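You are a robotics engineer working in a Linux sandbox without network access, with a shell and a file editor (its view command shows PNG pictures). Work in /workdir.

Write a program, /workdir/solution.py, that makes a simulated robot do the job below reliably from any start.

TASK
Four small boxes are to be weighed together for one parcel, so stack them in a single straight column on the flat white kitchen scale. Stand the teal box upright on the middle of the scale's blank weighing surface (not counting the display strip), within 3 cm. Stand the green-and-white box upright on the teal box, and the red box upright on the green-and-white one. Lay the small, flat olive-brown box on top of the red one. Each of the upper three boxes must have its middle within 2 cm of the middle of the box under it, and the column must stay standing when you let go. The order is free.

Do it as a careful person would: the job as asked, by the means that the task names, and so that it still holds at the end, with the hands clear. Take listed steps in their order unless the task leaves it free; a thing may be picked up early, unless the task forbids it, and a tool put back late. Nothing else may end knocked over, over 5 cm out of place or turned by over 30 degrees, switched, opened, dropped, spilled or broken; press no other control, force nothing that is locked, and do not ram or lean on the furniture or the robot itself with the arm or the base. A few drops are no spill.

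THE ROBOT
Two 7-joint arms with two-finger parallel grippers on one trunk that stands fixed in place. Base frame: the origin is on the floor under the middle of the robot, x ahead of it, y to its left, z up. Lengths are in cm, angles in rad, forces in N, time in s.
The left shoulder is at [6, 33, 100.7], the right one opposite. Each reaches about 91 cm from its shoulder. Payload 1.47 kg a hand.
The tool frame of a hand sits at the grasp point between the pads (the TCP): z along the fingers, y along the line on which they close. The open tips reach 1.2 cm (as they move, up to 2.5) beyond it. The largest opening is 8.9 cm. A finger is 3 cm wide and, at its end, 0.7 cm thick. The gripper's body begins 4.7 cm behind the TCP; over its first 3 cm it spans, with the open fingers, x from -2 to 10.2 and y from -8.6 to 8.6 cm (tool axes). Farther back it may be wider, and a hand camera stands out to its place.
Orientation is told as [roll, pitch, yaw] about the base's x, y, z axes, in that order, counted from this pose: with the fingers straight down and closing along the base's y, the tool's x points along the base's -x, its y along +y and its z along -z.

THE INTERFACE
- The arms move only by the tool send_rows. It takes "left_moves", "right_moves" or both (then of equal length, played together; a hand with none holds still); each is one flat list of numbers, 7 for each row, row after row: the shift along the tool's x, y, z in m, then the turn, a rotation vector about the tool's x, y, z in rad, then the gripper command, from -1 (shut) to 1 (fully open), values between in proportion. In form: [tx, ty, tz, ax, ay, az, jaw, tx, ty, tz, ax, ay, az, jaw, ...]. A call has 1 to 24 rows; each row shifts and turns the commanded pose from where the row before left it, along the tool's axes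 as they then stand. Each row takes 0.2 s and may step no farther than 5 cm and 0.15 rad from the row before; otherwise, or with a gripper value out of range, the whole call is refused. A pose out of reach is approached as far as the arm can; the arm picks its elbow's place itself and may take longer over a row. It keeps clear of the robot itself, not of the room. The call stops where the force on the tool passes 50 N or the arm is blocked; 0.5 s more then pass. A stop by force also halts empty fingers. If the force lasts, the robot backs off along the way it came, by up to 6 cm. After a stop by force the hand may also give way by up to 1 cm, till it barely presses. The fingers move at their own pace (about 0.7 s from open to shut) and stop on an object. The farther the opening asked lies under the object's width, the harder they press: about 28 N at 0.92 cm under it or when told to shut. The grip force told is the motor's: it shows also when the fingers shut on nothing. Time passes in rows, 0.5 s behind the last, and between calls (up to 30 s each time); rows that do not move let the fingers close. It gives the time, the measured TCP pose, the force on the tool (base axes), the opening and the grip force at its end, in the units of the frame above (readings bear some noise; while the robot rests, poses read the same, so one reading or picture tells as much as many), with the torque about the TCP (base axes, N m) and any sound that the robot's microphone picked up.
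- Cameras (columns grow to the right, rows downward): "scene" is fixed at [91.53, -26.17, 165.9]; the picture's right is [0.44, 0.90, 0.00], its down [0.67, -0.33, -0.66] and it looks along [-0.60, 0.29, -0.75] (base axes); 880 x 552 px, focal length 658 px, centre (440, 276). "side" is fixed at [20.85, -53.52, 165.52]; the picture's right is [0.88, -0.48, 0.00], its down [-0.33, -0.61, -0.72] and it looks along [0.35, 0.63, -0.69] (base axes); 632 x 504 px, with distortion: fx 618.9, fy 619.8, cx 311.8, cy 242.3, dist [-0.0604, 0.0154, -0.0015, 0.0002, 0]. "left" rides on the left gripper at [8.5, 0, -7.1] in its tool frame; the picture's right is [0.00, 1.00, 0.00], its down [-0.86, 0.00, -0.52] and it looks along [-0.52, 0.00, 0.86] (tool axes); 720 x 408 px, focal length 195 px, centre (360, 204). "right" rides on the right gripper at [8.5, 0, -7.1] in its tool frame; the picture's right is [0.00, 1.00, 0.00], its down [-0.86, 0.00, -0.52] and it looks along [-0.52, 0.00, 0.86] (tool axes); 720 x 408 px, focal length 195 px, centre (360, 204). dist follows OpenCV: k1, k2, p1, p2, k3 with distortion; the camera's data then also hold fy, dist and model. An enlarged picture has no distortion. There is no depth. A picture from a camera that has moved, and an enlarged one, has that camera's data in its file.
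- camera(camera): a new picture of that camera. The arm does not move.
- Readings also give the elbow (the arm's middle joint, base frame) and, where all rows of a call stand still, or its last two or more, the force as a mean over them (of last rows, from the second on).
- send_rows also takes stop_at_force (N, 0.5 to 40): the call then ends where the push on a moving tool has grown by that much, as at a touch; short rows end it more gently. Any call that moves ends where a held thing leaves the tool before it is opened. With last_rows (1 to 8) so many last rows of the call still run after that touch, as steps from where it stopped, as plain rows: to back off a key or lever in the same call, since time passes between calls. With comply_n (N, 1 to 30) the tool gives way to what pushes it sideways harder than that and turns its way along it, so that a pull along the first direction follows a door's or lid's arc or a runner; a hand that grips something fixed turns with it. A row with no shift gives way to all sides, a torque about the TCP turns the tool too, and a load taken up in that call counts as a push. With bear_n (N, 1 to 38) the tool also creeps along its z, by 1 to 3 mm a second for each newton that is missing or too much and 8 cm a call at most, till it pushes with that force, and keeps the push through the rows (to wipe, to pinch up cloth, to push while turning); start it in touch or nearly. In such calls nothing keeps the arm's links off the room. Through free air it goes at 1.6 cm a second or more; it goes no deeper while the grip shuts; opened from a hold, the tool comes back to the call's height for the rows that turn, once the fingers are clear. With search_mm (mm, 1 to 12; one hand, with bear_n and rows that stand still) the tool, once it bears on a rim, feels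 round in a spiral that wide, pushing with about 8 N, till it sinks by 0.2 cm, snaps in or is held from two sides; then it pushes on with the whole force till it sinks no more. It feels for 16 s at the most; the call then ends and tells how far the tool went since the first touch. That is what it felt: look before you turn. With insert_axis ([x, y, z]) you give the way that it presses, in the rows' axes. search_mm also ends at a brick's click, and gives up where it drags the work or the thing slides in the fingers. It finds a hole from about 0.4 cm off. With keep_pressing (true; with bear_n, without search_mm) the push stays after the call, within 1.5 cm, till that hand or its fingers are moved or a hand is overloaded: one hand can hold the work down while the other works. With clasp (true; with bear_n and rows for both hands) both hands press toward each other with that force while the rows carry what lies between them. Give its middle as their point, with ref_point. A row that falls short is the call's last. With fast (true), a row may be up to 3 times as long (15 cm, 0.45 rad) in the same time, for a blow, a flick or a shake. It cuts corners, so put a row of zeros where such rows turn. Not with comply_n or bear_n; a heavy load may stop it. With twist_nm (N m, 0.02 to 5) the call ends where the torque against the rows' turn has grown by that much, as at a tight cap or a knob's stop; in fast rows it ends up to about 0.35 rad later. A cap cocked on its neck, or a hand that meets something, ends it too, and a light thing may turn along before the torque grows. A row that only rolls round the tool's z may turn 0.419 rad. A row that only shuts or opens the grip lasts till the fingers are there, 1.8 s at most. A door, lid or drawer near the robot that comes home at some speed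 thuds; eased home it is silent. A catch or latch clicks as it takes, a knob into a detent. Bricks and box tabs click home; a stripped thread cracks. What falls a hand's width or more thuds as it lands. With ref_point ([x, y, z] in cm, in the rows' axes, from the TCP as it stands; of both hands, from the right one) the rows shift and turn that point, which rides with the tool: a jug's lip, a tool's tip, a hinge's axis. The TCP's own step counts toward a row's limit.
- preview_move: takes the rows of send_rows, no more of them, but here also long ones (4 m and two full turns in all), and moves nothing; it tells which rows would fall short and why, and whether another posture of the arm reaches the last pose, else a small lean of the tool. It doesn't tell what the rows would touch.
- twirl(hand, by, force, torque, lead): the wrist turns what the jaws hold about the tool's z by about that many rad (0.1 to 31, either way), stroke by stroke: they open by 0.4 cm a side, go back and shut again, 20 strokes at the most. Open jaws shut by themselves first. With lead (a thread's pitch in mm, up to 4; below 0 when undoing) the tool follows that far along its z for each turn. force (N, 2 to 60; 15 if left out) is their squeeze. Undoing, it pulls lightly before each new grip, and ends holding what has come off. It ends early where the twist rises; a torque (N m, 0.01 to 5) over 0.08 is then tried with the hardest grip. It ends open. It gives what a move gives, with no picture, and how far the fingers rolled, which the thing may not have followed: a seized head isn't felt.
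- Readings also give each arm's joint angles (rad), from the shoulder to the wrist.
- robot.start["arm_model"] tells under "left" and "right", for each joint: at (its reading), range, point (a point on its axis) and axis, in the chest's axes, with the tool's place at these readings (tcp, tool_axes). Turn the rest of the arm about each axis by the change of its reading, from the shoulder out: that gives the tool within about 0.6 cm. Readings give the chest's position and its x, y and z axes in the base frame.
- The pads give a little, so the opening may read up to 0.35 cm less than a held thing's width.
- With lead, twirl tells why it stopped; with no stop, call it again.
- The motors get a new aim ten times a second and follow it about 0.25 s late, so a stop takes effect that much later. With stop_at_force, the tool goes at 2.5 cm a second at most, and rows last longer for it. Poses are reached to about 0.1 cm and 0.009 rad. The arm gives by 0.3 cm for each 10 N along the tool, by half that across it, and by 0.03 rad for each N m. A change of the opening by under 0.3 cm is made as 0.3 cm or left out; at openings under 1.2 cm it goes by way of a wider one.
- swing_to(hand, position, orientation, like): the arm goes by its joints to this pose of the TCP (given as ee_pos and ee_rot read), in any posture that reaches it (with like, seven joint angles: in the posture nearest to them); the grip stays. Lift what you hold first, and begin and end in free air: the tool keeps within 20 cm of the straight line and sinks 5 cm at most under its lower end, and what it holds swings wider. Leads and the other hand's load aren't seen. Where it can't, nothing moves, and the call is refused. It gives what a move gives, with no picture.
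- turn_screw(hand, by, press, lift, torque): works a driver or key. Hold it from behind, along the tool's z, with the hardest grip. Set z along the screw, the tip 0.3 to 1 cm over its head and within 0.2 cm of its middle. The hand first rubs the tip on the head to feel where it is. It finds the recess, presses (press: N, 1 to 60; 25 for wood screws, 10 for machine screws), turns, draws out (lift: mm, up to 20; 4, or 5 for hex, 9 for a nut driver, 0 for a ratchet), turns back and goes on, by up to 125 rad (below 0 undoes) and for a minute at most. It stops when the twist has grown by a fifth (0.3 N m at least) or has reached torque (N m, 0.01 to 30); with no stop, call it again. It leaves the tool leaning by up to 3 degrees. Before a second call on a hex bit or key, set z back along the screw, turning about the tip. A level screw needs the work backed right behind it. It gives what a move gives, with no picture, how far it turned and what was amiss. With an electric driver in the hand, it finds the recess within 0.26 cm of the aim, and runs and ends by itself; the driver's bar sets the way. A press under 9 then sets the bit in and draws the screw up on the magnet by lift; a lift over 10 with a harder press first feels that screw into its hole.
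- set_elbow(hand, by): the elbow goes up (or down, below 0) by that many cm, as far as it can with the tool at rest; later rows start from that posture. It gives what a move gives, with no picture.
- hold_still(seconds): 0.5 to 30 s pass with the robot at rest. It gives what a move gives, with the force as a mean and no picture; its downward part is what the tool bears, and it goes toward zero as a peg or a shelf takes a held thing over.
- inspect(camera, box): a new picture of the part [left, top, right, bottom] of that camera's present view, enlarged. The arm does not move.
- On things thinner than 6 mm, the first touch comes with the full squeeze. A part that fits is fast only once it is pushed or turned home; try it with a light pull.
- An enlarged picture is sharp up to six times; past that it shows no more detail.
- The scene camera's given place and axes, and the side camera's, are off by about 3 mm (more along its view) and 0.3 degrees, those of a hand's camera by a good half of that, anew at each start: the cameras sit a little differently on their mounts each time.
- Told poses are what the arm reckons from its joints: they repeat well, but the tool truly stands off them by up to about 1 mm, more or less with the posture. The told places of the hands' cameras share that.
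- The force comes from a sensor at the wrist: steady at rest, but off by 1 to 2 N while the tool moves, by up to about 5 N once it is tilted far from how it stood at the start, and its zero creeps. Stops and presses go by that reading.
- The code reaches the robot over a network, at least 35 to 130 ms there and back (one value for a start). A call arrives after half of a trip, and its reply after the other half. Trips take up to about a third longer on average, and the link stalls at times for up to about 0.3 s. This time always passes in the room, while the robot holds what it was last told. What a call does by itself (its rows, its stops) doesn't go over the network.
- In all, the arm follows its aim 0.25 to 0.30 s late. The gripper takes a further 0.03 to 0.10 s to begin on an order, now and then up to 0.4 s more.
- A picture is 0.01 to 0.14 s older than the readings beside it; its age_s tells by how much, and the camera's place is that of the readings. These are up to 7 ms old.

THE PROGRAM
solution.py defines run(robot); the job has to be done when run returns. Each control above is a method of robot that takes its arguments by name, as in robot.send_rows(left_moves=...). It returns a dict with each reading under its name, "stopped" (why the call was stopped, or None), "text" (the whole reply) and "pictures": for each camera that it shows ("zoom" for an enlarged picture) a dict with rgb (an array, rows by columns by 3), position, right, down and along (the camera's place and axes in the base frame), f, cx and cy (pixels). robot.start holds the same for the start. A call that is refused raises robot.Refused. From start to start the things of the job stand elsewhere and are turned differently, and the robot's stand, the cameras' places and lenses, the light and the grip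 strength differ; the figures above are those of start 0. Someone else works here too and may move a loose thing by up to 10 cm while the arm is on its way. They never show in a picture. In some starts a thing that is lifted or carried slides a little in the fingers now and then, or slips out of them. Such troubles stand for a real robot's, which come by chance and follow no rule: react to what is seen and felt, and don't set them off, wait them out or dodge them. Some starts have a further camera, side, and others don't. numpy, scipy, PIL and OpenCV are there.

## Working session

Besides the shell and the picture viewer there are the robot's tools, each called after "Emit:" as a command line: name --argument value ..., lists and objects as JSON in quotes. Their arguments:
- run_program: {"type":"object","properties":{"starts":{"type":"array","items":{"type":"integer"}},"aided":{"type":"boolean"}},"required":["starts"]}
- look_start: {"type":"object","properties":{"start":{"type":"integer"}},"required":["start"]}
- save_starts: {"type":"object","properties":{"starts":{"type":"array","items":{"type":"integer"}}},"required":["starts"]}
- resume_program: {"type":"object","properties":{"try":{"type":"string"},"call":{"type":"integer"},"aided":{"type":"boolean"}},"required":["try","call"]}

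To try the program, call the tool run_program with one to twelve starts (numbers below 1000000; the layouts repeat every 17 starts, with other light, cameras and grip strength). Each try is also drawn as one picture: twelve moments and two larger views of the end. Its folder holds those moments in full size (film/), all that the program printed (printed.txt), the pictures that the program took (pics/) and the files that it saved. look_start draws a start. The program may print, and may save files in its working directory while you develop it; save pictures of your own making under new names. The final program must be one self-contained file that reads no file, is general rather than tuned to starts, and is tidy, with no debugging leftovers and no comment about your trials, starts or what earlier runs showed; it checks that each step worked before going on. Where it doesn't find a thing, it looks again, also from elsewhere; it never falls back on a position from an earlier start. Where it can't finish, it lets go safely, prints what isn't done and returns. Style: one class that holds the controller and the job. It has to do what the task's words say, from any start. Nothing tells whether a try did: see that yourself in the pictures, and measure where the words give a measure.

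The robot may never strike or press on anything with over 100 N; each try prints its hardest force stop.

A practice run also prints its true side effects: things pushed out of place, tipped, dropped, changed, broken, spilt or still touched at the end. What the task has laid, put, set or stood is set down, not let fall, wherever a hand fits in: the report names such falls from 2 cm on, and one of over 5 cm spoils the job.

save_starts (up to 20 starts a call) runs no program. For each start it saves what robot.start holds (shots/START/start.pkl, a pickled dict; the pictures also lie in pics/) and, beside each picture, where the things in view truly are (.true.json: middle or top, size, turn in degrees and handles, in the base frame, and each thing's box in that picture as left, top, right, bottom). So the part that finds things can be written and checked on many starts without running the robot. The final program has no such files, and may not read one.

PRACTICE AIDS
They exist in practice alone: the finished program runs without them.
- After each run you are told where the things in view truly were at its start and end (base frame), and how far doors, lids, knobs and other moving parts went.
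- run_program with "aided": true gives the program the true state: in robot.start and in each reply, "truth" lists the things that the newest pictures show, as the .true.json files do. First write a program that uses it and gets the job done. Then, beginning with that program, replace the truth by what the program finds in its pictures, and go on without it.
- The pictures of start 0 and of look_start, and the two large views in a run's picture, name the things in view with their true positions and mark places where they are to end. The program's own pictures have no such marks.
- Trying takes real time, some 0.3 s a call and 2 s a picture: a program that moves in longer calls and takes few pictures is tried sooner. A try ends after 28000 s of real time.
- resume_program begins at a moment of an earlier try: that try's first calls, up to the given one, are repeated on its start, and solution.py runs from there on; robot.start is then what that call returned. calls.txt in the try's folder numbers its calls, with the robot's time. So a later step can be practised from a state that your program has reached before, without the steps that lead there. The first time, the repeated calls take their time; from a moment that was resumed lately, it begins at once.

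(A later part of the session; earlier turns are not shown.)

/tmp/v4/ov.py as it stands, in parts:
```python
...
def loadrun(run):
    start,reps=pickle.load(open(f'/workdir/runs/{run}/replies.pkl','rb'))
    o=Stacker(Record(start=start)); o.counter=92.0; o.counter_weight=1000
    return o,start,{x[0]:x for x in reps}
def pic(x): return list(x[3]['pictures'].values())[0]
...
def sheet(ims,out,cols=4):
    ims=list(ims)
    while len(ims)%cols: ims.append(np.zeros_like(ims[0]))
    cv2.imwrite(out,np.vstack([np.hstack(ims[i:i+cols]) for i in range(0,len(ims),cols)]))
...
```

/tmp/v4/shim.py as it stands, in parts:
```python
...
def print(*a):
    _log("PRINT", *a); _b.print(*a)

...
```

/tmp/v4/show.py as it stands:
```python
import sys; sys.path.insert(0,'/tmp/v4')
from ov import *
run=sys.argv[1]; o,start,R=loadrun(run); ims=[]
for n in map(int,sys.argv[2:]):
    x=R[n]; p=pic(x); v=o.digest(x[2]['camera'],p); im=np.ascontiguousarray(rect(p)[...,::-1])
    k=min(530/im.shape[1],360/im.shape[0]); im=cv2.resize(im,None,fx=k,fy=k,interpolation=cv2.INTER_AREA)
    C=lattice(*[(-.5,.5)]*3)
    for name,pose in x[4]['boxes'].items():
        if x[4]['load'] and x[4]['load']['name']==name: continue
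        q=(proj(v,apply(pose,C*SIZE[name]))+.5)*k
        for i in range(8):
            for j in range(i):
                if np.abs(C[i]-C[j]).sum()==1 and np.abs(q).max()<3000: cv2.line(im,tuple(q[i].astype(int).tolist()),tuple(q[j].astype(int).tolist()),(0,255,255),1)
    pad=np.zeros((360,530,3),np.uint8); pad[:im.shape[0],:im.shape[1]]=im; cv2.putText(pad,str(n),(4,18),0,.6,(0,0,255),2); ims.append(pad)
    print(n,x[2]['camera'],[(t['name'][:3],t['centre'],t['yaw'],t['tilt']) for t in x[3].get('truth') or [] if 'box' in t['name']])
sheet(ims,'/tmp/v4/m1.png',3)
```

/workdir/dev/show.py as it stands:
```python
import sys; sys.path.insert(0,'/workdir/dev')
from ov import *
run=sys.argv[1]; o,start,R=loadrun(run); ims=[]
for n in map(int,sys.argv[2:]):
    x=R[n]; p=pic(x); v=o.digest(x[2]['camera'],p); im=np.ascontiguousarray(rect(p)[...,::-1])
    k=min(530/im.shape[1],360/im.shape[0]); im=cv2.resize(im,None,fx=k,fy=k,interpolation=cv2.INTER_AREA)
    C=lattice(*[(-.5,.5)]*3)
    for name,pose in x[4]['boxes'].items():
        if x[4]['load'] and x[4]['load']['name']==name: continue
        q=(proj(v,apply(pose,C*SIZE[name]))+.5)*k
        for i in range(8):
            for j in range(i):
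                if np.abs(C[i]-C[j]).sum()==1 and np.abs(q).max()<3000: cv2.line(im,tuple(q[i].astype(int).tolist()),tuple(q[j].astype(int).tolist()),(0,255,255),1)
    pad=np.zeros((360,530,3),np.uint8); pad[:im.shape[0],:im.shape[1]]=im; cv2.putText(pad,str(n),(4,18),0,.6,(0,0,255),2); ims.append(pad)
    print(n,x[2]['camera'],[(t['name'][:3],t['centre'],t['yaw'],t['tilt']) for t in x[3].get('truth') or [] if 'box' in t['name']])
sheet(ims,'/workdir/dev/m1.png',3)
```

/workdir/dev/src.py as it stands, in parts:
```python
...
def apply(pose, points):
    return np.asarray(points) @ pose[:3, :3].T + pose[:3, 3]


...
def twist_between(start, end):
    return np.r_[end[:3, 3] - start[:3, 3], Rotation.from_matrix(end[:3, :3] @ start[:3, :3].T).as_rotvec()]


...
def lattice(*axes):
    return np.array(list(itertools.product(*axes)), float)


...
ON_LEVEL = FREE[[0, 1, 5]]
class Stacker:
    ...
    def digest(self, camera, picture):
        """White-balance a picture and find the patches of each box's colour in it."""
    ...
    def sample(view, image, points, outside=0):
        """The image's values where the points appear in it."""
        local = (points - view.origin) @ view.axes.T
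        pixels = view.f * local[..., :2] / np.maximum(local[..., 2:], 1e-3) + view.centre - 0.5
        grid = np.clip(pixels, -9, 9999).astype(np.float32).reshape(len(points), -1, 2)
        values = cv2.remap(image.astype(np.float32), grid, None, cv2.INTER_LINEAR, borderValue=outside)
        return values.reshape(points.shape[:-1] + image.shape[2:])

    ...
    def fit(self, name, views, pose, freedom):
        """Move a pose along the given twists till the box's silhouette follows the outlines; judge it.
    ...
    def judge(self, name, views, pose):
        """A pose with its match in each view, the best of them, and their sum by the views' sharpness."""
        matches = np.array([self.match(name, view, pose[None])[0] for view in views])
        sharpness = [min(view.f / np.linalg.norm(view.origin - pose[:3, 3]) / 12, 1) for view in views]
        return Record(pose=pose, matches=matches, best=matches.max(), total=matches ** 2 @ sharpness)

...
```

```bash
cd /workdir; sed -n 940,1400p dev/src.py
```

```text
        if abs(opening - self.opening[hand]) > 0.01:
            self.opening[hand] = opening
            self.readings = self.robot.send_rows(**self.rows(hand, [self.aim[hand]]))

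    def wound_up(self, hand):
        """Whether the shoulder has turned so far round that it has little freedom left."""
        return abs(self.readings[hand + "_joint angles"][0]) > 2.0

    def unwind(self, hand):
        like = [0.0, 0.0, 0.0, *map(float, self.readings[hand + "_joint angles"][3:])]
        with contextlib.suppress(self.robot.Refused):
            self.readings = self.robot.swing_to(hand=hand, position=list(self.readings[hand + "_ee_pos"]),
                                                orientation=list(self.readings[hand + "_ee_rot"]), like=like)
            self.aim[hand] = self.tcp(hand)

    def park(self, *hands):
        """Take each of the hands out to its own side, clear of the boxes and of the other arm."""
        for hand in hands:
            shoulder = self.arms[hand].shoulder
            side = np.sign(shoulder[1])
            berth = make_pose(turn(Z, -side * 0.6) @ CAMERA_AHEAD, shoulder + [26, side * 39, 5])
            if differ(self.aim[hand], berth, 6, 1) and self.travel(hand, berth) and self.wound_up(hand):
                self.unwind(hand)

    # ------------------------------------------------------------------ planning

    def grips(self, name, pose, tipping):
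        """The ways to close on two opposite walls of a box, each with the tool's pose in the box's axes."""
        half, up = SIZE[name] / 2, up_axis(pose)
        for k, sign, lean in itertools.product(range(3), (1, -1), np.radians(TIPPING_LEANS if tipping else PLAIN_LEANS)):
            width, y = SIZE[name][k], sign * np.eye(3)[k]
            if up[k] or width > WIDEST_GRIP:
                continue
            z = turn(y, lean) @ -up
            x = np.cross(y, z)
            tip = turn(y, -np.sign(lean) * np.pi / 2 * tipping)
            back = np.abs(z) @ half - PALM + (2.2 - 1.2 * min(abs(lean) / 0.6, 1))
            # The fingertips stay off the ground, also when the box has been tipped.
            for ground in (up @ tip, up):
                lowest = self.finger_reach(width) * -(z @ ground) + 1.6 * abs(x @ ground)
                back = max(back, (lowest + 0.6 - np.abs(ground) @ half) / -(z @ ground))
            for extra in (0, 1.4):
                depth = np.abs(up) @ half + (back + extra) * (z @ up) + lowest
                cost = (lean / 0.6) ** 2 * (1 if lean > 0 else 2) + 2 * (width > 5) + extra * (1 if depth > 3 else 5)
                if not extra or depth > (3 if lean else 0.9):
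                    yield Record(name=name, pose=make_pose(np.c_[x, y, z], -(back + extra) * z), width=width,
                                 depth=depth, tip=make_pose(tip, 0), cost=cost)

    @staticmethod
    def entry(pose, grip):
        """The tool's pose from which the fingers go down along the walls of a box."""
        return shifted(pose @ grip.pose, (grip.depth + 0.5) * pose[:3, :3] @ up_axis(pose))

    def visit(self, hand, pose, grip, boxes):
        """The cost of taking or leaving a box at a pose, and the opening to do it with."""
        tool, entry = pose @ grip.pose, self.entry(pose, grip)
        descent = np.array([tool, shifted(tool, (entry - tool)[:3, 3] / 2), entry])
        blocks = self.blocks(grip.name, boxes)
        if np.isinf(self.strain(hand, descent[:2], blocks)).any():
            return np.inf, None
        foot = pose[2, 3] - half_height(grip.name, pose)
        beside = [(at, half) for at, half in blocks if top(at, half) > foot + 0.5]
        options = []
        for spare in (2.6, 1.4):
            opening = min(grip.width + spare, FULL_OPENING)
            centres, radii = self.outline(hand, descent, opening)
            room, heights = self.room(centres, radii, beside).min(), centres[0, :, 2] - radii
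            if room > 0.1 and heights.min() > foot + 0.2:
                low = centres[0][heights < self.counter + 5]
                clutter = (self.clutter_distance(low) < 0.5).sum() / 4 if len(low) else 0
                options.append((2 * max(1.2 - room, 0) + clutter + 0.6 * (spare < 2), opening))
        if not options:
            return np.inf, None
        cost, opening = min(options)
        hovers = [self.above(hand, entry, opening, None, blocks + [(pose, SIZE[grip.name] / 2)]),
                  self.above(hand, tool, grip.width, grip, blocks)]
        return cost + self.strain(hand, np.array([tool] + hovers), blocks).max(), opening

    def pickups(self, name, boxes, tipping=False):
        """The ways to take a box from where it is; when tipping, those that bring it nearer to upright."""
        pose, found = boxes[name], []
        for hand, grip in itertools.product(HANDS, self.grips(name, pose, tipping)):
            if tipping and self.tips_needed(name, pose @ grip.tip) >= self.tips_needed(name, pose):
                continue
            cost, opening = self.visit(hand, pose, grip, boxes)
            cost += 3 * sum(hand == tried and not differ(tool, pose @ grip.pose, 2.5, 0.3)
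                            for tried, tool in self.setbacks)
            if np.isfinite(cost):
                found.append(Record(hand=hand, name=name, grip=grip, opening=opening, cost=cost + grip.cost))
        return sorted(found, key=lambda pickup: pickup.cost)

    def transfers(self, pickups, goals, boxes, stacking):
        """Each pickup joined with each of the poses (with their costs) that it can bring the box to."""
        found = []
        for pickup in pickups:
            for goal, extra in goals:
                cost, opening = self.visit(pickup.hand, goal, pickup.grip, boxes)
                if np.isfinite(cost):
                    found.append(Record(**{**vars(pickup), "cost": pickup.cost + cost + extra},
                                        goal=goal, release=opening, stacking=stacking))
        return sorted(found, key=lambda move: move.cost)

    def stacking_moves(self, name, boxes, goal, pickups=None):
        if self.tips_needed(name, boxes[name]):
            return []
        if pickups is None:
            pickups = self.pickups(name, boxes)
        return self.transfers(pickups, [(goal, 0), (goal @ make_pose(turn(Z, np.pi), 0), 0)], boxes, True)

    def column(self, last, yaw):
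        """The poses of the boxes, up to the one named, in a perfect column that is turned so far."""
        poses, seat = {}, self.scale[:3, 3]
        for name in ORDER[:ORDER.index(last) + 1]:
            poses[name] = make_pose(turn(Z, yaw), seat + SIZE[name][2] / 2 * Z)
            seat = seat + SIZE[name][2] * Z
        return poses

    def choose_column_yaw(self):
        """Turn the column so that all the boxes can be brought to it with the least strain."""
        yaws = np.arctan2(self.scale[1, 0], self.scale[0, 0]) + np.radians(np.arange(0, 180, 15))
        costs = np.where(np.arange(len(yaws)) % 6, 0.5, 0.0)
        for level, name in enumerate(ORDER):
            waiting = {other: self.boxes[other] for other in ORDER[level:]}
            pickups = self.pickups(name, waiting)
            for k, yaw in enumerate(yaws):
                column = self.column(name, yaw)
                moves = self.stacking_moves(name, {**column, **waiting}, column[name], pickups)
                costs[k] += min([move.cost for move in moves] + [10])
        self.column_yaw = yaws[costs.argmin()]

    @staticmethod
    def tips_needed(name, pose):
        """How many quarter turns in the fingers it takes to get a box upright."""
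        up = up_axis(pose)
        if up[2]:
            return 0 if up[2] > 0 else 2
        return 1 if up[0] or SIZE[name][0] <= WIDEST_GRIP else 2

    def free_spots(self, name):
        """Bare places on the counter, with their costs: the nearer to both arms, the better."""
        hull = cv2.convexHull(np.array(self.footholds, np.float32))
        points = self.plane(self.counter + 0.5, 2.0).reshape(-1, 3)
        inside = np.array([cv2.pointPolygonTest(hull, (x, y), True) for x, y, _ in points.tolist()])
        room = np.minimum(self.clutter_distance(points), self.room(points[:, None], 0, self.blocks(name)))
        reach = np.max([np.linalg.norm(points[:, :2] - arm.shoulder[:2], axis=1) for arm in self.arms.values()], 0)
        costs = (0.4 * np.maximum(10 - room, 0) + 0.15 * np.maximum(reach - 58, 0) + 0.2 * np.maximum(-inside, 0)
                 + 0.02 * np.linalg.norm(points[:, :2] - self.boxes[name][:2, 3], axis=1))
        costs[(room < 5.5) | (inside < -8)] = np.inf
        spots = []
        while len(spots) < 4 and np.isfinite(costs.min()):
            spots.append((points[costs.argmin(), :2], costs.min()))
            costs[np.linalg.norm(points[:, :2] - spots[-1][0], axis=1) < 5] = np.inf
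        return spots

    def counter_poses(self, name, rotation, spots):
        poses = []
        for (spot, cost), yaw in itertools.product(spots, np.radians(np.arange(0, 360, 30))):
            pose = make_pose(turn(Z, yaw) @ rotation, [*spot, 0])
            poses.append((shifted(pose, self.sunk(name, pose) * Z), cost + 0.1 * abs(wrap(yaw))))
        return poses

    def counter_moves(self, name, tipping):
        """Moves that put a box on a free spot, either as it is or a quarter turn nearer to upright."""
        spots, level, moves = self.free_spots(name), levelled(self.boxes[name]), []
        for pickup in self.pickups(name, self.boxes, tipping):
            if len(moves) < 30:
                goals = self.counter_poses(name, (level @ pickup.grip.tip)[:3, :3], spots)
                moves += self.transfers([pickup], goals, self.boxes, False)[:10]
        return sorted(moves, key=lambda move: move.cost + self.onward_cost(move))

    def onward_cost(self, move):
        """What it will cost to go on with a box from where a move leaves it."""
        boxes = {**self.boxes, move.name: move.goal}
        ways = self.pickups(move.name, boxes, self.tips_needed(move.name, move.goal) > 0)
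        if move.name == ORDER[self.levels_built()] and not self.tips_needed(move.name, move.goal):
            ways = self.stacking_moves(move.name, boxes, self.place_in_column(move.name), ways)
        return min([way.cost for way in ways] + [20])

    def crowds_column(self, name):
        """Whether a box is too near the column, or the column would bar the way to it when its turn comes."""
        alone = {name: self.boxes[name]}
        distance = np.linalg.norm(self.boxes[name][:2, 3] - self.scale[:2, 3])
        if not WORKING_ROOM < distance < 2 * WORKING_ROOM:
            return distance < 2 * WORKING_ROOM
        hemmed_in = {**self.column(name, self.column_yaw), **alone}
        return bool(self.pickups(name, alone)) and not self.pickups(name, hemmed_in)

    def next_moves(self):
        """Lists of what may be done next: stacking, else clearing the way or standing a box up."""
        built = ORDER[:self.levels_built()]
        due = ORDER[len(built)]

        def apart(name, pose):
            return np.linalg.norm(self.boxes[name][:2, 3] - pose[:2, 3])

        strays = list(filter(self.crowds_column, ORDER[len(built) + 1:]))
        wanted = max(strays or [due], key=lambda name: self.boxes[name][2, 3])
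        while self.resting_on(wanted):
            wanted = self.resting_on(wanted)[0]
        if wanted == due:
            yield self.stacking_moves(due, self.boxes, self.place_in_column(due))
        yield self.counter_moves(wanted, True)
        yield [move for move in self.counter_moves(wanted, False) if wanted != due or self.onward_cost(move) < 20]
        neighbours = [name for name in ORDER[len(built):] if name != wanted and apart(name, self.boxes[wanted]) < 12]
        neighbours.sort(key=lambda name: apart(name, self.boxes[wanted]))
        for name in neighbours + list(built[-1:] if self.crowds_column(wanted) else ()):
            if not self.resting_on(name):
                yield self.counter_moves(name, True)
                yield self.counter_moves(name, False)

    def rehearse(self, move):
        """Whether the robot itself finds every part of a move in reach."""
        hand, grip, blocks = move.hand, move.grip, self.blocks(move.name)
        take, leave = self.boxes[move.name] @ grip.pose, move.goal @ grip.pose
        hover = self.above(hand, self.entry(self.boxes[move.name], grip), move.opening)
        lifted, arrived = (self.above(hand, tool, grip.width, grip, blocks) for tool in (take, leave))
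        clear = self.above(hand, leave, move.release, None, blocks + [(move.goal, SIZE[move.name] / 2)])
        there = self.route(hand, self.aim[hand], hover, move.opening, None)[0]
        across = self.route(hand, lifted, arrived, grip.width, None)[0]
        return self.reachable(hand, thinned(there, 9) + [take, lifted] + thinned(across, 9) + [leave, clear])

    def choose_move(self):
        if self.levels_built() == 0:
            self.choose_column_yaw()
        for moves in self.next_moves():
            for move in moves[:12]:
                self.park(*[hand for hand in HANDS if hand != move.hand or self.wound_up(hand)])
                if self.rehearse(move):
                    return move
        return None

    # ------------------------------------------------------------------ taking and setting down

    def holding(self):
        hand = self.load.hand
        return (self.readings[hand + "_gripper_width"] > self.opening[hand] + 0.15
                and self.readings[hand + "_grasp_force"] > 2.0)

    def withdraw(self, hand):
        self.follow(hand, [self.above(hand, self.aim[hand], load=self.load)], 1.5)

    def approach(self, move):
        """Go over the box and make sure of it from near."""
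        hand, name, planned, built = move.hand, move.name, dict(self.boxes), self.levels_built()
        self.set_jaws(hand, move.opening)
        if not self.travel(hand, self.above(hand, self.entry(planned[name], move.grip))):
            return False
        views = self.look([hand])
        moved = any(differ(planned[other], self.boxes[other], 1.8, 0.25) for other in ORDER)
        if moved or name in self.unseen or self.levels_built() != built:
            print("Things are not as they were last seen; planning again.")
            return False
        self.refine(name, views)
        return np.isfinite(self.visit(hand, self.boxes[name], move.grip, self.boxes)[0])

    def grasp(self, move):
        """Bring the fingers down round the box and close them on it; what went wrong, if anything."""
        hand, name, grip = move.hand, move.name, move.grip
        tool, entry = self.boxes[name] @ grip.pose, self.entry(self.boxes[name], grip)
        self.follow(hand, [self.above(hand, entry)], 2.0)
        if not self.follow(hand, [entry, tool], 0.4, force=4.0) and differ(self.aim[hand], tool, 0.7, 0.1):
            return "the fingers met something on the way down"
        views = [self.photograph(hand)]
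        kept, found = self.judge(name, views, self.boxes[name]), self.fit(name, views, self.boxes[name], ON_LEVEL)
        if kept.best < 0.38 or (found.best > 1.1 * kept.best and differ(found.pose, kept.pose, 1.5, 0.3)):
            return "it is not between the fingers"
        self.set_jaws(hand, grip.width - SQUEEZE)
        held = self.squared(np.linalg.inv(self.tcp(hand)) @ self.boxes[name])
        self.load = Record(**{**vars(grip), "pose": np.linalg.inv(held)}, hand=hand)
        if not self.holding() or self.readings[hand + "_gripper_width"] > grip.width + 0.25:
            self.load = None
            self.set_jaws(hand, move.opening)
            return "the grip did not take"
        return None

    def take(self, move):
        hand, name = move.hand, move.name
        self.setbacks.append((hand, self.boxes[name] @ move.grip.pose))
        if not self.approach(move):
            return False
        trouble = self.grasp(move)
        if trouble:
            print(f"Leaving the {name} box for another look: {trouble}.")
            self.follow(hand, [self.entry(self.boxes[name], move.grip)], 1.0)
            self.withdraw(hand)
            self.unsettled.add(name)
            return False
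        self.setbacks = []
        return True

    @staticmethod
    def squared(pose):
        """A box's pose in the tool's axes once the pads have centred it and turned it square."""
        across = pose[:3, np.abs(pose[1, :3]).argmax()]
        across = across * np.sign(across[1])
        return nudged(pose, np.r_[0, -pose[1, 3], 0, unit(np.cross(across, Y)) * np.arccos(min(across[1], 1))])

    def destination(self, move):
        """Where the held box is to go, by what was last seen."""
        if not move.stacking:
            return move.goal
        goal = self.place_in_column(move.name)
        return goal if goal[:3, 0] @ move.goal[:3, 0] > 0 else goal @ make_pose(turn(Z, np.pi), 0)

    def touch_down(self, tool):
        """Lower the held box till it bears. If it has slid, that is early: then feel a second time."""
        hand, expected = self.load.hand, tool[2, 3]
        self.follow(hand, [self.above(hand, tool, load=self.load)], 1.0)
        if self.holding() and self.aim[hand][2, 3] > expected + self.load.depth + 1:
            self.follow(hand, [shifted(tool, self.load.depth * Z)], 0.5, force=4.0)
        for _ in range(4):
            if not self.holding() or self.follow(hand, [shifted(tool, -2 * Z)], 0.15, force=2.5):
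                return False
            height = self.aim[hand][2, 3]
            if height < tool[2, 3] + 0.6 or abs(height - expected) < 0.3:
                return self.holding() and height < tool[2, 3] + self.load.depth + 0.5
            expected = height
        return False

    def deliver(self, move):
        """Carry the held box to its place and set it down. False if it is still held or lost."""
        hand, name = move.hand, move.name
        self.withdraw(hand)
        for _ in range(4):
            goal = self.destination(move)
            if not self.holding():
                return False
            if not self.travel(hand, self.above(hand, goal @ self.load.pose, load=self.load)):
                continue
            self.look([hand])
            under = ORDER[:ORDER.index(name)] if move.stacking else ()
            if (self.levels_built() < len(under) or self.unsettled & set(under)
                    or self.in_the_way(name, self.destination(move), 1.0)):
                print(f"The place for the {name} box is not as it was last seen.")
                return False
            if differ(self.destination(move), goal, 1.5, 0.2):
                continue
            if self.touch_down(self.destination(move) @ self.load.pose):
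                self.release(move.release)
                return True
            if self.holding():
                print(f"The {name} box did not come to rest where it should; lifting it again.")
                self.withdraw(hand)
        return False

    def let_go(self):
        """Note that the held box is out of the fingers, on whatever lay under it."""
        hand, name = self.load.hand, self.load.name
        self.boxes[name] = self.grounded(name, levelled(self.tcp(hand) @ np.linalg.inv(self.load.pose)))
        self.load = None

    def release(self, opening):
        hand, name = self.load.hand, self.load.name
        self.let_go()
        self.dropped.discard(name)
        self.unsettled.discard(name)
        self.set_jaws(hand, opening)
        self.withdraw(hand)

    def put_aside(self):
        """Set the held box down where it came from or on a free spot of the counter."""
        load = self.load
        home = self.boxes[load.name]
        goals = self.counter_poses(load.name, (levelled(home) @ load.tip)[:3, :3], self.free_spots(load.name))
        if home[2, 2] > 0.999 and home[2, 3] - SIZE[load.name][2] / 2 < self.counter + 1:
            goals.append((home, 0))
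        pickup = Record(hand=load.hand, name=load.name, grip=load, cost=0)
        for move in self.transfers([pickup], goals, self.boxes, False)[:3]:
            if self.deliver(move) or not self.holding():
                return
        if self.follow(load.hand, [shifted(self.aim[load.hand], -35 * Z)], 0.3, force=3.0):
            raise RuntimeError(f"found nothing to set the {load.name} box down on")
        self.release(min(load.width + 2, FULL_OPENING))
        self.unsettled.add(load.name)

    def recover(self):
        """After a slip: get the hand clear, and doubt every box that the fall may have touched."""
        hand, name = self.load.hand, self.load.name
        print(f"The {name} box has slipped out of the fingers.")
        self.let_go()
        self.dropped.add(name)
        self.unsettled |= {other for other, pose in self.boxes.items()
                           if np.linalg.norm(pose[:2, 3] - self.boxes[name][:2, 3]) < WORKING_ROOM}
        self.follow(hand, [self.above(hand, shifted(self.aim[hand], 2 * Z))], 1.5)

    def carry_out(self, move):
        if self.take(move) and not self.deliver(move):
            if self.holding():
                self.put_aside()
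            if self.load:
                self.recover()
        self.look([move.hand])

    # ------------------------------------------------------------------ the job

    def get_bearings(self):
        views = [self.digest(*shown) for shown in self.robot.start["pictures"].items()]
        self.take_in(views)
        self.survey(ORDER)
        self.map_clutter(views)
        self.footholds = [pose[:2, 3] for pose in self.boxes.values()]
        self.footholds += list(apply(self.scale, lattice([-7, 10], [-7, 7], [0]))[:, :2])

    def column_stands(self):
        """With the hands clear, see whether all four boxes are where they should be."""
        self.park(*HANDS)
        self.look([], self.boxes["green"][:3, 3])
        self.survey(ORDER)
        self.take_stock()
        self.park(*HANDS)
        return self.levels_built() == len(ORDER)

    def build(self):
        self.get_bearings()
        dead_ends = 0
        for _ in range(MOST_MOVES):
            self.take_stock()
            if self.levels_built() == len(ORDER) and self.column_stands():
                return
            move = self.choose_move()
            if move:
                self.carry_out(move)
                continue
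            dead_ends += 1
            if dead_ends > 2:
                raise RuntimeError(f"no way found to bring the {ORDER[self.levels_built()]} box to its place")
            print("No way to go on as things were last seen; taking a closer look.")
            self.unsettled.update(ORDER[self.levels_built():])
        raise RuntimeError("too many attempts")

    def run(self):
        try:
            self.build()
            print("Done: the four boxes stand in one column on the scale.")
        except (RuntimeError, self.robot.Refused) as trouble:
            print("Cannot finish:", trouble)
            print("Not in place:", ", ".join(ORDER[self.levels_built():]) or "none, but not confirmed")
            if self.load and self.holding():
                self.put_aside()
            self.park(*HANDS)


def run(robot):
    Stacker(robot).run()
```

```bash
cd /workdir; for r in 306 309 310; do echo == $r; cat runs/014_start$r/printed.txt | cut -c1-200 | head -30; grep -n "between" -B12 -A14 runs/014_start$r/trace.txt | cut -c1-190; done
```

```text
== 306
Leaving the olive box for another look: it is not between the fingers.
Done: the four boxes stand in one column on the scale.
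clock 209.2 calls 135
112-80 preview_move every row is in reach
113-  MOVE olive left lean 40 w 4.5 d 1.9 open 7.1 rel 7.1 cost 2.4 stack [ 50.   -19.39 116.46] up[-0.  0.  1.] yaw-0 cpu 1.2
114-81 send_rows left 1 {} t=135.0 [ 32.09  72.02 105.63] [ 0.   -0.    2.54] [-0.4 -0.1  0. ] 7.1 0.1 q[ 0.3 -0.1 -1.2] sag0  
115-82 preview_move every row is in reach
116-83 send_rows left 17 {} t=139.4 [ 48.74  10.72 101.65] [0.01 0.7  1.59] [ 0.   0.1 -1.2] 7.1 0.1 q[ 1.1 -0.2 -0.8] sag0  
117-84 camera {'camera': 'left'} t=None
118-85 camera {'camera': 'scene'} t=None
119-86 camera {'camera': 'side'} t=None
120-  SEEN counter 91.91 scale [ 50.   -19.33] unseen  unsettled  built 3
121-87 send_rows left 3 {} t=142.5 [ 48.69  10.84 101.52] [0.01 0.7  1.57] [ 0.1  0.2 -1.1] 7.1 0.1 q[ 1.1 -0.2 -0.8] sag0  
122-88 send_rows left 16 {'stop_at_force': 4.0} t=146.3 [48.62 10.8  95.28] [0.01 0.7  1.58] [ 0.3  0.1 -1.2] 7.1 0.0 q[ 1.1 -0.  -0.8] sag-0  
123-89 camera {'camera': 'left'} t=None
124:PRINT Leaving the olive box for another look: it is not between the fingers.
125-90 send_rows left 5 {} t=148.0 [48.6  10.81 97.61] [0.01 0.7  1.58] [ 0.1  0.1 -1.2] 7.1 0.1 q[ 1.1 -0.1 -0.8] sag0  
126-91 send_rows left 5 {} t=149.6 [ 48.68  10.78 101.63] [0.   0.7  1.57] [-0.3  0.1 -1.2] 7.1 0.0 q[ 1.1 -0.2 -0.9] sag0  
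127-92 camera {'camera': 'left'} t=None
128-93 camera {'camera': 'scene'} t=None
129-94 camera {'camera': 'side'} t=None
130-  MOVED olive
131-  SEEN counter 91.79 scale [ 50.   -19.33] unseen  unsettled {'olive'} built 3
132-     teal [ 50.07 -19.27  97.34] up[-0. -0.  1.] yaw0
133-     green [ 49.95 -19.37 104.59] up[-0.  0.  1.] yaw0
134-     red [ 50.   -19.39 111.59] up[ 0. -0.  1.] yaw180
135-     olive [50.49 17.13 93.04] up[0. 0. 1.] yaw-88
136-  EXAMINE [50.49 17.13 93.04]
137-95 preview_move every row is in reach
138-96 send_rows left 17 {} t=155.7 [ 32.05  72.   105.75] [0.   0.   2.53] [ 0.2  0.1 -0.2] 7.1 0.1 q[ 0.3 -0.1 -1.2] sag0  
== 309
Leaving the olive box for another look: it is not between the fingers.
Done: the four boxes stand in one column on the scale.
clock 246.0 calls 151
133-94 preview_move every row is in reach
134-  MOVE olive right lean 24 w 4.5 d 1.9 open 7.1 rel 7.1 cost 0.5 stack [ 54.2  -19.09 116.66] up[-0.  0.  1.] yaw-1 cpu 0.8
135-95 send_rows right 1 {} t=161.6 [ 53.04 -19.07 120.18] [-0.01  0.69  3.12] [-0.2 -0.8 -0.4] 7.08 0.2 q[ 1.  -0.5 -0.5] sag1  
136-96 preview_move every row is in reach
137-97 send_rows right 15 {} t=165.7 [ 49.8   16.05 101.78] [ 0.    0.42 -1.59] [-0.3 -0.2 -0.2] 7.05 0.0 q[ 1.2  0.5 -0.7] sag1  
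138-98 camera {'camera': 'right'} t=None
139-99 camera {'camera': 'scene'} t=None
140-100 camera {'camera': 'side'} t=None
141-  SEEN counter 92.11 scale [ 54.67 -19.  ] unseen  unsettled  built 3
142-101 send_rows right 3 {} t=168.5 [ 49.91  15.99 101.81] [-0.    0.42 -1.58] [-0.2 -0.5  0.1] 7.08 0.1 q[ 1.2  0.5 -0.6] sag1  
143-102 send_rows right 16 {'stop_at_force': 4.0} t=172.4 [49.92 15.95 95.47] [-0.    0.42 -1.58] [-0.3 -0.4  0.1] 7.05 0.1 q[ 1.2  0.5 -0.6] sag1  
144-103 camera {'camera': 'right'} t=None
145:PRINT Leaving the olive box for another look: it is not between the fingers.
146-104 send_rows right 5 {} t=174.1 [49.91 15.95 97.94] [ 0.    0.42 -1.58] [ 0.  -0.2  0.2] 7.08 0.1 q[ 1.2  0.5 -0.6] sag1  
147-105 send_rows right 5 {} t=175.7 [ 49.87  15.97 101.78] [ 0.    0.42 -1.58] [-0.2 -0.1 -0.2] 7.08 0.1 q[ 1.3  0.5 -0.7] sag1  
148-106 camera {'camera': 'right'} t=None
149-107 camera {'camera': 'scene'} t=None
150-108 camera {'camera': 'side'} t=None
151-  MOVED olive
152-  SEEN counter 92.09 scale [ 54.67 -19.  ] unseen  unsettled {'olive'} built 3
153-     teal [ 54.74 -19.03  97.64] up[-0.  0.  1.] yaw179
154-     green [ 54.23 -19.03 104.89] up[0. 0. 1.] yaw-1
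155-     red [ 54.2  -19.09 111.89] up[ 0. -0.  1.] yaw179
156-     olive [47.83  8.61 93.34] up[0. 0. 1.] yaw-93
157-  EXAMINE [47.83  8.61 93.34]
158-109 preview_move every row is in reach
159-110 send_rows right 24 {} t=184.2 [ 34.31 -65.51 101.61] [ 0.    0.03 -2.47] [-0.1 -0.3 -0.1] 7.08 0.0 q[ 0.7 -0.7 -1.2] sag6  
== 310
Things are not as they were last seen; planning again.
Leaving the olive box for another look: it is not between the fingers.
Done: the four boxes stand in one column on the scale.
clock 240.2 calls 154
141-98 preview_move every row is in reach
142-  MOVE olive left lean 24 w 4.5 d 1.9 open 7.1 rel 7.1 cost 2.5 stack [ 49.77  -8.59 116.14] up[ 0. -0.  1.] yaw-45 cpu 1.0
143-99 send_rows left 1 {} t=162.8 [ 49.13  -7.97 119.65] [0.01 0.42 2.36] [-0.4 -0.1 -0.3] 7.08 0.0 q[0.4 0.1 0.4] sag0  
144-100 preview_move every row is in reach
145-101 send_rows left 20 {} t=167.9 [ 39.54  41.02 101.46] [ 0.    0.42 -1.59] [-0.5 -0.2  0.1] 7.08 0.1 q[-0.4 -0.5  0.4] sag1  
146-102 camera {'camera': 'left'} t=None
147-103 camera {'camera': 'scene'} t=None
148-104 camera {'camera': 'side'} t=None
149-  SEEN counter 91.59 scale [50.33 -8.67] unseen  unsettled  built 3
150-105 send_rows left 3 {} t=170.7 [ 39.56  40.16 101.4 ] [ 0.    0.42 -1.57] [-0.3 -0.1  0. ] 7.08 0.1 q[-0.4 -0.5  0.4] sag1  
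151-106 send_rows left 16 {'stop_at_force': 4.0} t=174.5 [39.52 40.21 95.08] [ 0.    0.42 -1.57] [-0.3 -0.4  0.1] 7.08 0.0 q[-0.4 -0.5  0.4] sag1  
152-107 camera {'camera': 'left'} t=None
153:PRINT Leaving the olive box for another look: it is not between the fingers.
154-108 send_rows left 5 {} t=176.2 [39.5  40.21 97.5 ] [ 0.    0.42 -1.57] [-0.2 -0.3 -0.1] 7.08 0.0 q[-0.4 -0.5  0.4] sag1  
155-109 send_rows left 5 {} t=177.8 [ 39.52  40.22 101.5 ] [ 0.    0.42 -1.57] [-0.3 -0.4  0.2] 7.08 0.1 q[-0.4 -0.5  0.4] sag1  
156-110 camera {'camera': 'left'} t=None
157-111 camera {'camera': 'scene'} t=None
158-112 camera {'camera': 'side'} t=None
159-  SEEN counter 91.54 scale [50.33 -8.67] unseen  unsettled {'olive'} built 3
160-     teal [49.85 -8.63 97.09] up[-0. -0.  1.] yaw-45
161-     green [ 49.85  -8.61 104.34] up[-0.  0.  1.] yaw-45
162-     red [ 49.77  -8.59 111.34] up[-0. -0.  1.] yaw135
163-     olive [39.51 41.06 92.79] up[0. 0. 1.] yaw90
164-  EXAMINE [39.51 41.06 92.79]
165-113 preview_move every row is in reach
166-114 send_rows left 18 {} t=184.1 [ 32.03  72.07 106.05] [ 0.   -0.01  2.54] [-0.3  0.  -0.4] 7.08 0.2 q[ 0.4 -0.1 -1.3] sag0  
167-115 inspect {'camera': 'scene', 'box': [314, 45, 639, 249]} t=None
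```

```bash
cd /workdir; python dev/show.py 014_start310 102 103 104 107 110 111; sed -n 163,200p runs/014_start310/trace.txt | cut -c1-170; ls runs/014_start310; python - <<'E'
import sys; sys.path.insert(0,'/workdir/dev')
from ov import *
o,start,R=loadrun('014_start310')
n=107; st=R[n][4]
o.boxes=dict(st['boxes']); o.scale=st.get('scale'); o.counter=st.get('counter',92); o.load=None
v=o.digest(R[n][2]['camera'],pic(R[n])); k=o.boxes['olive']
f=o.fit('olive',[v],k,ON_LEVEL); kk=o.judge('olive',[v],k)
print(kk.best,f.best,k[:3,3],f.pose[:3,3],twist_between(k,f.pose))
E
```

```text
102 left []
103 scene []
104 side []
107 left []
110 left []
111 scene []
     olive [39.51 41.06 92.79] up[0. 0. 1.] yaw90
  EXAMINE [39.51 41.06 92.79]
113 preview_move every row is in reach
114 send_rows left 18 {} t=184.1 [ 32.03  72.07 106.05] [ 0.   -0.01  2.54] [-0.3  0.  -0.4] 7.08 0.2 q[ 0.4 -0.1 -1.3] sag0  
115 inspect {'camera': 'scene', 'box': [314, 45, 639, 249]} t=None
116 inspect {'camera': 'side', 'box': [345, 222, 632, 451]} t=None
117 send_rows left 1 {} t=185.4 [ 32.03  72.05 106.04] [ 0.   -0.01  2.54] [-0.2  0.1 -0.1] 8.88 0.1 q[ 0.4 -0.1 -1.3] sag0  
118 preview_move every row is in reach
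119 send_rows left 11 {} t=188.7 [ 42.46  41.09 104.8 ] [-0.01  0.    3.14] [-0.5 -0.1 -0.3] 8.88 0.0 q[ 0.2 -0.4 -0.4] sag0  
120 camera {'camera': 'left'} t=None
121 preview_move every row is in reach
122 send_rows left 14 {} t=192.4 [ 39.54  44.04 104.81] [ 0.    0.01 -1.57] [-0.1  0.1 -0.2] 8.88 0.0 q[-0.1 -0.4 -0.2] sag0  
123 camera {'camera': 'left'} t=None
  SEEN counter 91.54 scale [50.33 -8.67] unseen  unsettled {'olive'} built 3
  EXAMINED counter 91.54 scale [50.33 -8.67] unseen  unsettled  built 3
     olive [39.39 41.08 92.79] up[0. 0. 1.] yaw-90
124 preview_move every row is in reach
  MOVE olive left lean 24 w 4.5 d 1.9 open 7.1 rel 7.1 cost 2.7 stack [ 49.77  -8.59 116.09] up[ 0. -0.  1.] yaw-45 cpu 0.7
125 send_rows left 1 {} t=196.2 [ 39.55  44.04 104.78] [ 0.    0.01 -1.57] [-0.3  0.  -0.3] 7.08 0.2 q[-0.1 -0.4 -0.2] sag0  
126 preview_move every row is in reach
127 send_rows left 24 {} t=201.8 [ 39.44  42.16 101.45] [0.   0.41 1.62] [-0.3 -0.1 -0.2] 7.08 0.1 q[ 0.8 -0.8 -1. ] sag8  
128 send_rows left 1 {} t=202.6 [ 39.44  42.16 101.43] [0.   0.41 1.57] [-0.1  0.1 -0.2] 7.08 0.1 q[ 0.9 -0.8 -1.1] sag8  
129 set_elbow left 0 {'hand': 'left', 'by': 7.587779760062844} t=204.2 [ 39.35  42.12 101.4 ] [0.   0.41 1.57] [-0.4 -0.2 -0.3] 7.08 0.1 q[ 0.1 -0.4 -0.5] sag0  
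130 camera {'camera': 'left'} t=None
131 camera {'camera': 'scene'} t=None
132 camera {'camera': 'side'} t=None
  SEEN counter 91.54 scale [50.33 -8.67] unseen  unsettled  built 3
133 send_rows left 3 {} t=206.9 [ 39.5   42.39 101.38] [0.   0.41 1.57] [-0.2  0.2  0. ] 7.08 0.1 q[ 0.1 -0.3 -0.5] sag1  
134 send_rows left 16 {'stop_at_force': 4.0} t=210.7 [39.58 42.41 95.08] [0.   0.41 1.57] [-0.2 -0.1 -0.2] 7.08 0.1 q[ 0.1 -0.3 -0.5] sag0  
135 camera {'camera': 'left'} t=None
136 send_rows left 1 {} t=212.0 [39.58 42.41 95.1 ] [0.   0.41 1.57] [-0.4 -0.1  0.3] 4.4 15.0 q[ 0.1 -0.3 -0.5] sag0  
137 send_rows left 8 {} t=214.2 [ 39.5   42.4  102.83] [0.   0.41 1.57] [-0.3 -0.2 -0.7] 4.4 14.7 q[ 0.1 -0.4 -0.5] sag0  
138 preview_move every row is in reach
139 send_rows left 24 {} t=220.3 [ 52.42   5.41 112.42] [-0.    0.41  2.18] [-0.3 -0.1 -0.5] 4.4 14.6 q[ 0.4 -0.1  0.1] sag0  
140 send_rows left 10 {} t=222.9 [ 49.01  -7.83 121.12] [-0.    0.41  2.35] [-0.3 -0.3 -0.7] 4.4 15.1 q[0.5 0.2 0.2] sag0  
141 camera {'camera': 'left'} t=None
142 camera {'camera': 'scene'} t=None
143 camera {'camera': 'side'} t=None
calls.txt
film
film.png
pics
printed.txt
replies.pkl
solution.py
trace.txt
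0.0 0.0 [39.51 41.06 92.79] [39.51 41.06 92.79] [0. 0. 0. 0. 0. 0.]
```

View /workdir/dev/m1.png

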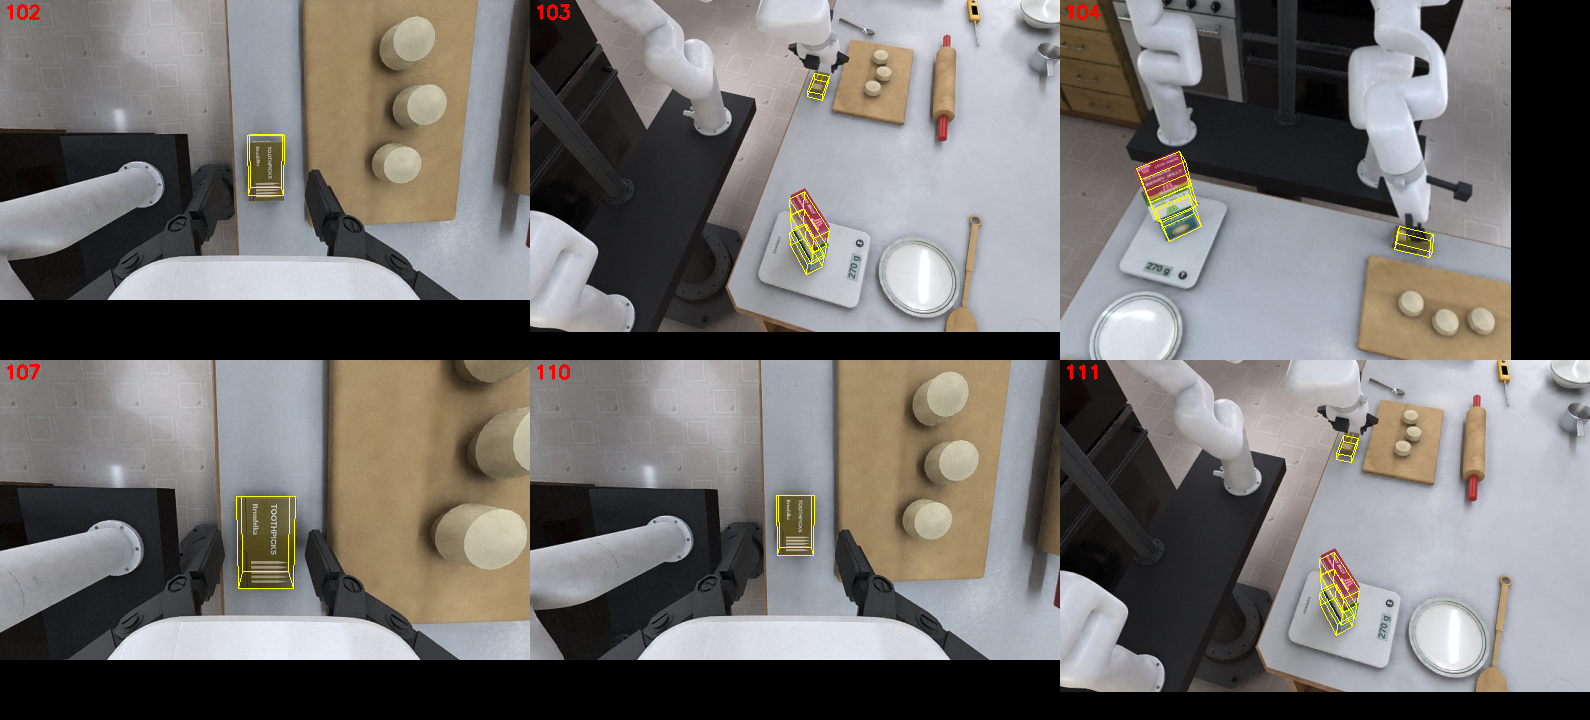

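```bash
cd /workdir; cat dev/ov.py | head -60; python - <<'E'
import sys; sys.path.insert(0,'/workdir/dev')
from ov import *
o,start,R=loadrun('014_start310')
ims=[]
for n in (102,107,110,135):
    st=R[n][4]
    o.boxes=dict(st['boxes']); o.scale=st.get('scale'); o.counter=st.get('counter',92); o.load=None
    v=o.digest(R[n][2]['camera'],pic(R[n])); k=o.boxes['olive']
    pts=apply(k,lattice(np.linspace(-3,3,7),np.linspace(-1.8,1.8,7),[1.25]))
    print(n,np.median(o.sample(v,v.hsv,pts),0),o.judge('olive',[v],k).best,[len(p.inside) for p in v.patches['olive']])
    rgb=cv2.GaussianBlur(pic(R[n])['rgb'][:350].astype(np.float32),(0,0),.6)
    counter=o.sample(v,rgb,lattice(range(38, 76), range(-28, 32), [o.counter]))
    pale = counter[(counter.min(1) > 0.6 * counter.max(1)) & (counter.max(1) > 80)]
    print(len(pale),np.median(pale,0), (counter.max(1)>0).sum())
    im=np.clip(cv2.cvtColor(v.hsv,cv2.COLOR_HSV2BGR)*170,0,255).astype(np.uint8); m=im.copy(); m[v.masks['olive']>0]=(255,0,255)
    ims+= [im,m]
sheet(ims,'/workdir/dev/m1.png',2)
E
```

```text
import pickle,sys,importlib,numpy as np,cv2
sys.path.insert(0,'/workdir/dev')
import src
from src import *
np.set_printoptions(precision=2,suppress=True,linewidth=200)
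def loadrun(run):
    start,reps=pickle.load(open(f'/workdir/runs/{run}/replies.pkl','rb'))
    o=Stacker(Record(start=start)); o.counter=92.0; o.counter_weight=1000
    return o,start,{x[0]:x for x in reps}
def pic(x): return list(x[3]['pictures'].values())[0]
def rect(p):
    rgb=p['rgb']
    if p.get('dist') is not None:
        f,cx,cy=p['f'],p['cx'],p['cy']
        rgb=cv2.undistort(rgb,np.array([[f,0,cx-.5],[0,p.get('fy',f),cy-.5],[0,0,1]]),np.asarray(p['dist'],float),None,np.array([[f,0,cx-.5],[0,f,cy-.5],[0,0,1]]))
    return rgb
def proj(v,P):
    l=(np.asarray(P)-v.origin)@v.axes.T; return v.f*l[...,:2]/np.maximum(l[...,2:],1e-3)+v.centre-0.5
def crop(p,v,name,poses,centre,size=360,span=9,mask=True):
    c=proj(v,centre); d=((centre-v.origin)@v.axes[2]); k=size/2/(span*v.f/max(d,5))
    M=np.array([[k,0,size/2-k*c[0]],[0,k,size/2-k*c[1]]])
    im=cv2.warpAffine(np.ascontiguousarray(rect(p)[...,::-1]),M,(size,size),flags=cv2.INTER_CUBIC)
    if mask:
        for pa in v.patches[name]:
            for q in proj(v,v.origin+pa.outline*10)@M[:,:2].T+M[:,2]:
                if (abs(q)<2000).all(): cv2.circle(im,tuple(int(round(a)) for a in q),1,(255,0,255),-1)
    for pose,col in poses:
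        C=lattice(*[(-.5,.5)]*3); q=proj(v,apply(pose,C*SIZE[name]))@M[:,:2].T+M[:,2]
        for i in range(8):
            for j in range(i):
                if np.abs(C[i]-C[j]).sum()==1: cv2.line(im,tuple(np.clip(q[i],-3e3,3e3).round().astype(int).tolist()),tuple(np.clip(q[j],-3e3,3e3).round().astype(int).tolist()),col,1,cv2.LINE_AA)
        t=proj(v,apply(pose,[0,0,SIZE[name][2]/2]))@M[:,:2].T+M[:,2]; cv2.circle(im,tuple(np.clip(t,-3e3,3e3).round().astype(int).tolist()),4,col,1)
    return im
def sheet(ims,out,cols=4):
    ims=list(ims)
    while len(ims)%cols: ims.append(np.zeros_like(ims[0]))
    cv2.imwrite(out,np.vstack([np.hstack(ims[i:i+cols]) for i in range(0,len(ims),cols)]))
KEY={'teal':'jar','green':'jelly','red':'jelly','olive':'tooth'}
def truth_near(r,name,near):
    c=[x for x in r['truth'] if x['name'].startswith(KEY[name])]
    return min(c,key=lambda x:np.linalg.norm(np.array(x['centre'])-near)) if c else None
def tpose(x): return make_pose(turn(Z,np.radians(x['yaw'])),x['centre'])

def cam(p):
    return 'left' if p['rgb'].shape[0]==408 else 'scene'
def dig(o,p): return o.digest(cam(p),p)
def yaw(p): return np.degrees(np.arctan2(p[1,0],p[0,0]))
102 [45.16  0.55  0.58] 0.92209991226868 [243, 42]
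144 [156.16 163.68 172.65] 189
107 [59.94  0.38  0.59] 0.0 [79, 163, 13]
0 [nan nan nan] 0
110 [45.86  0.56  0.59] 0.9999999897627544 [243]
152 [160.9  168.89 178.21] 207
135 [45.64  0.58  0.56] 0.9999999951778179 [182, 21]
122 [148.55 156.35 165.43] 122
numpy/_core/fromnumeric.py:3860: RuntimeWarning: Mean of empty slice.
  return _methods._mean(a, axis=axis, dtype=dtype,
numpy/_core/_methods.py:136: RuntimeWarning: invalid value encountered in divide
  ret = um.true_divide(
```

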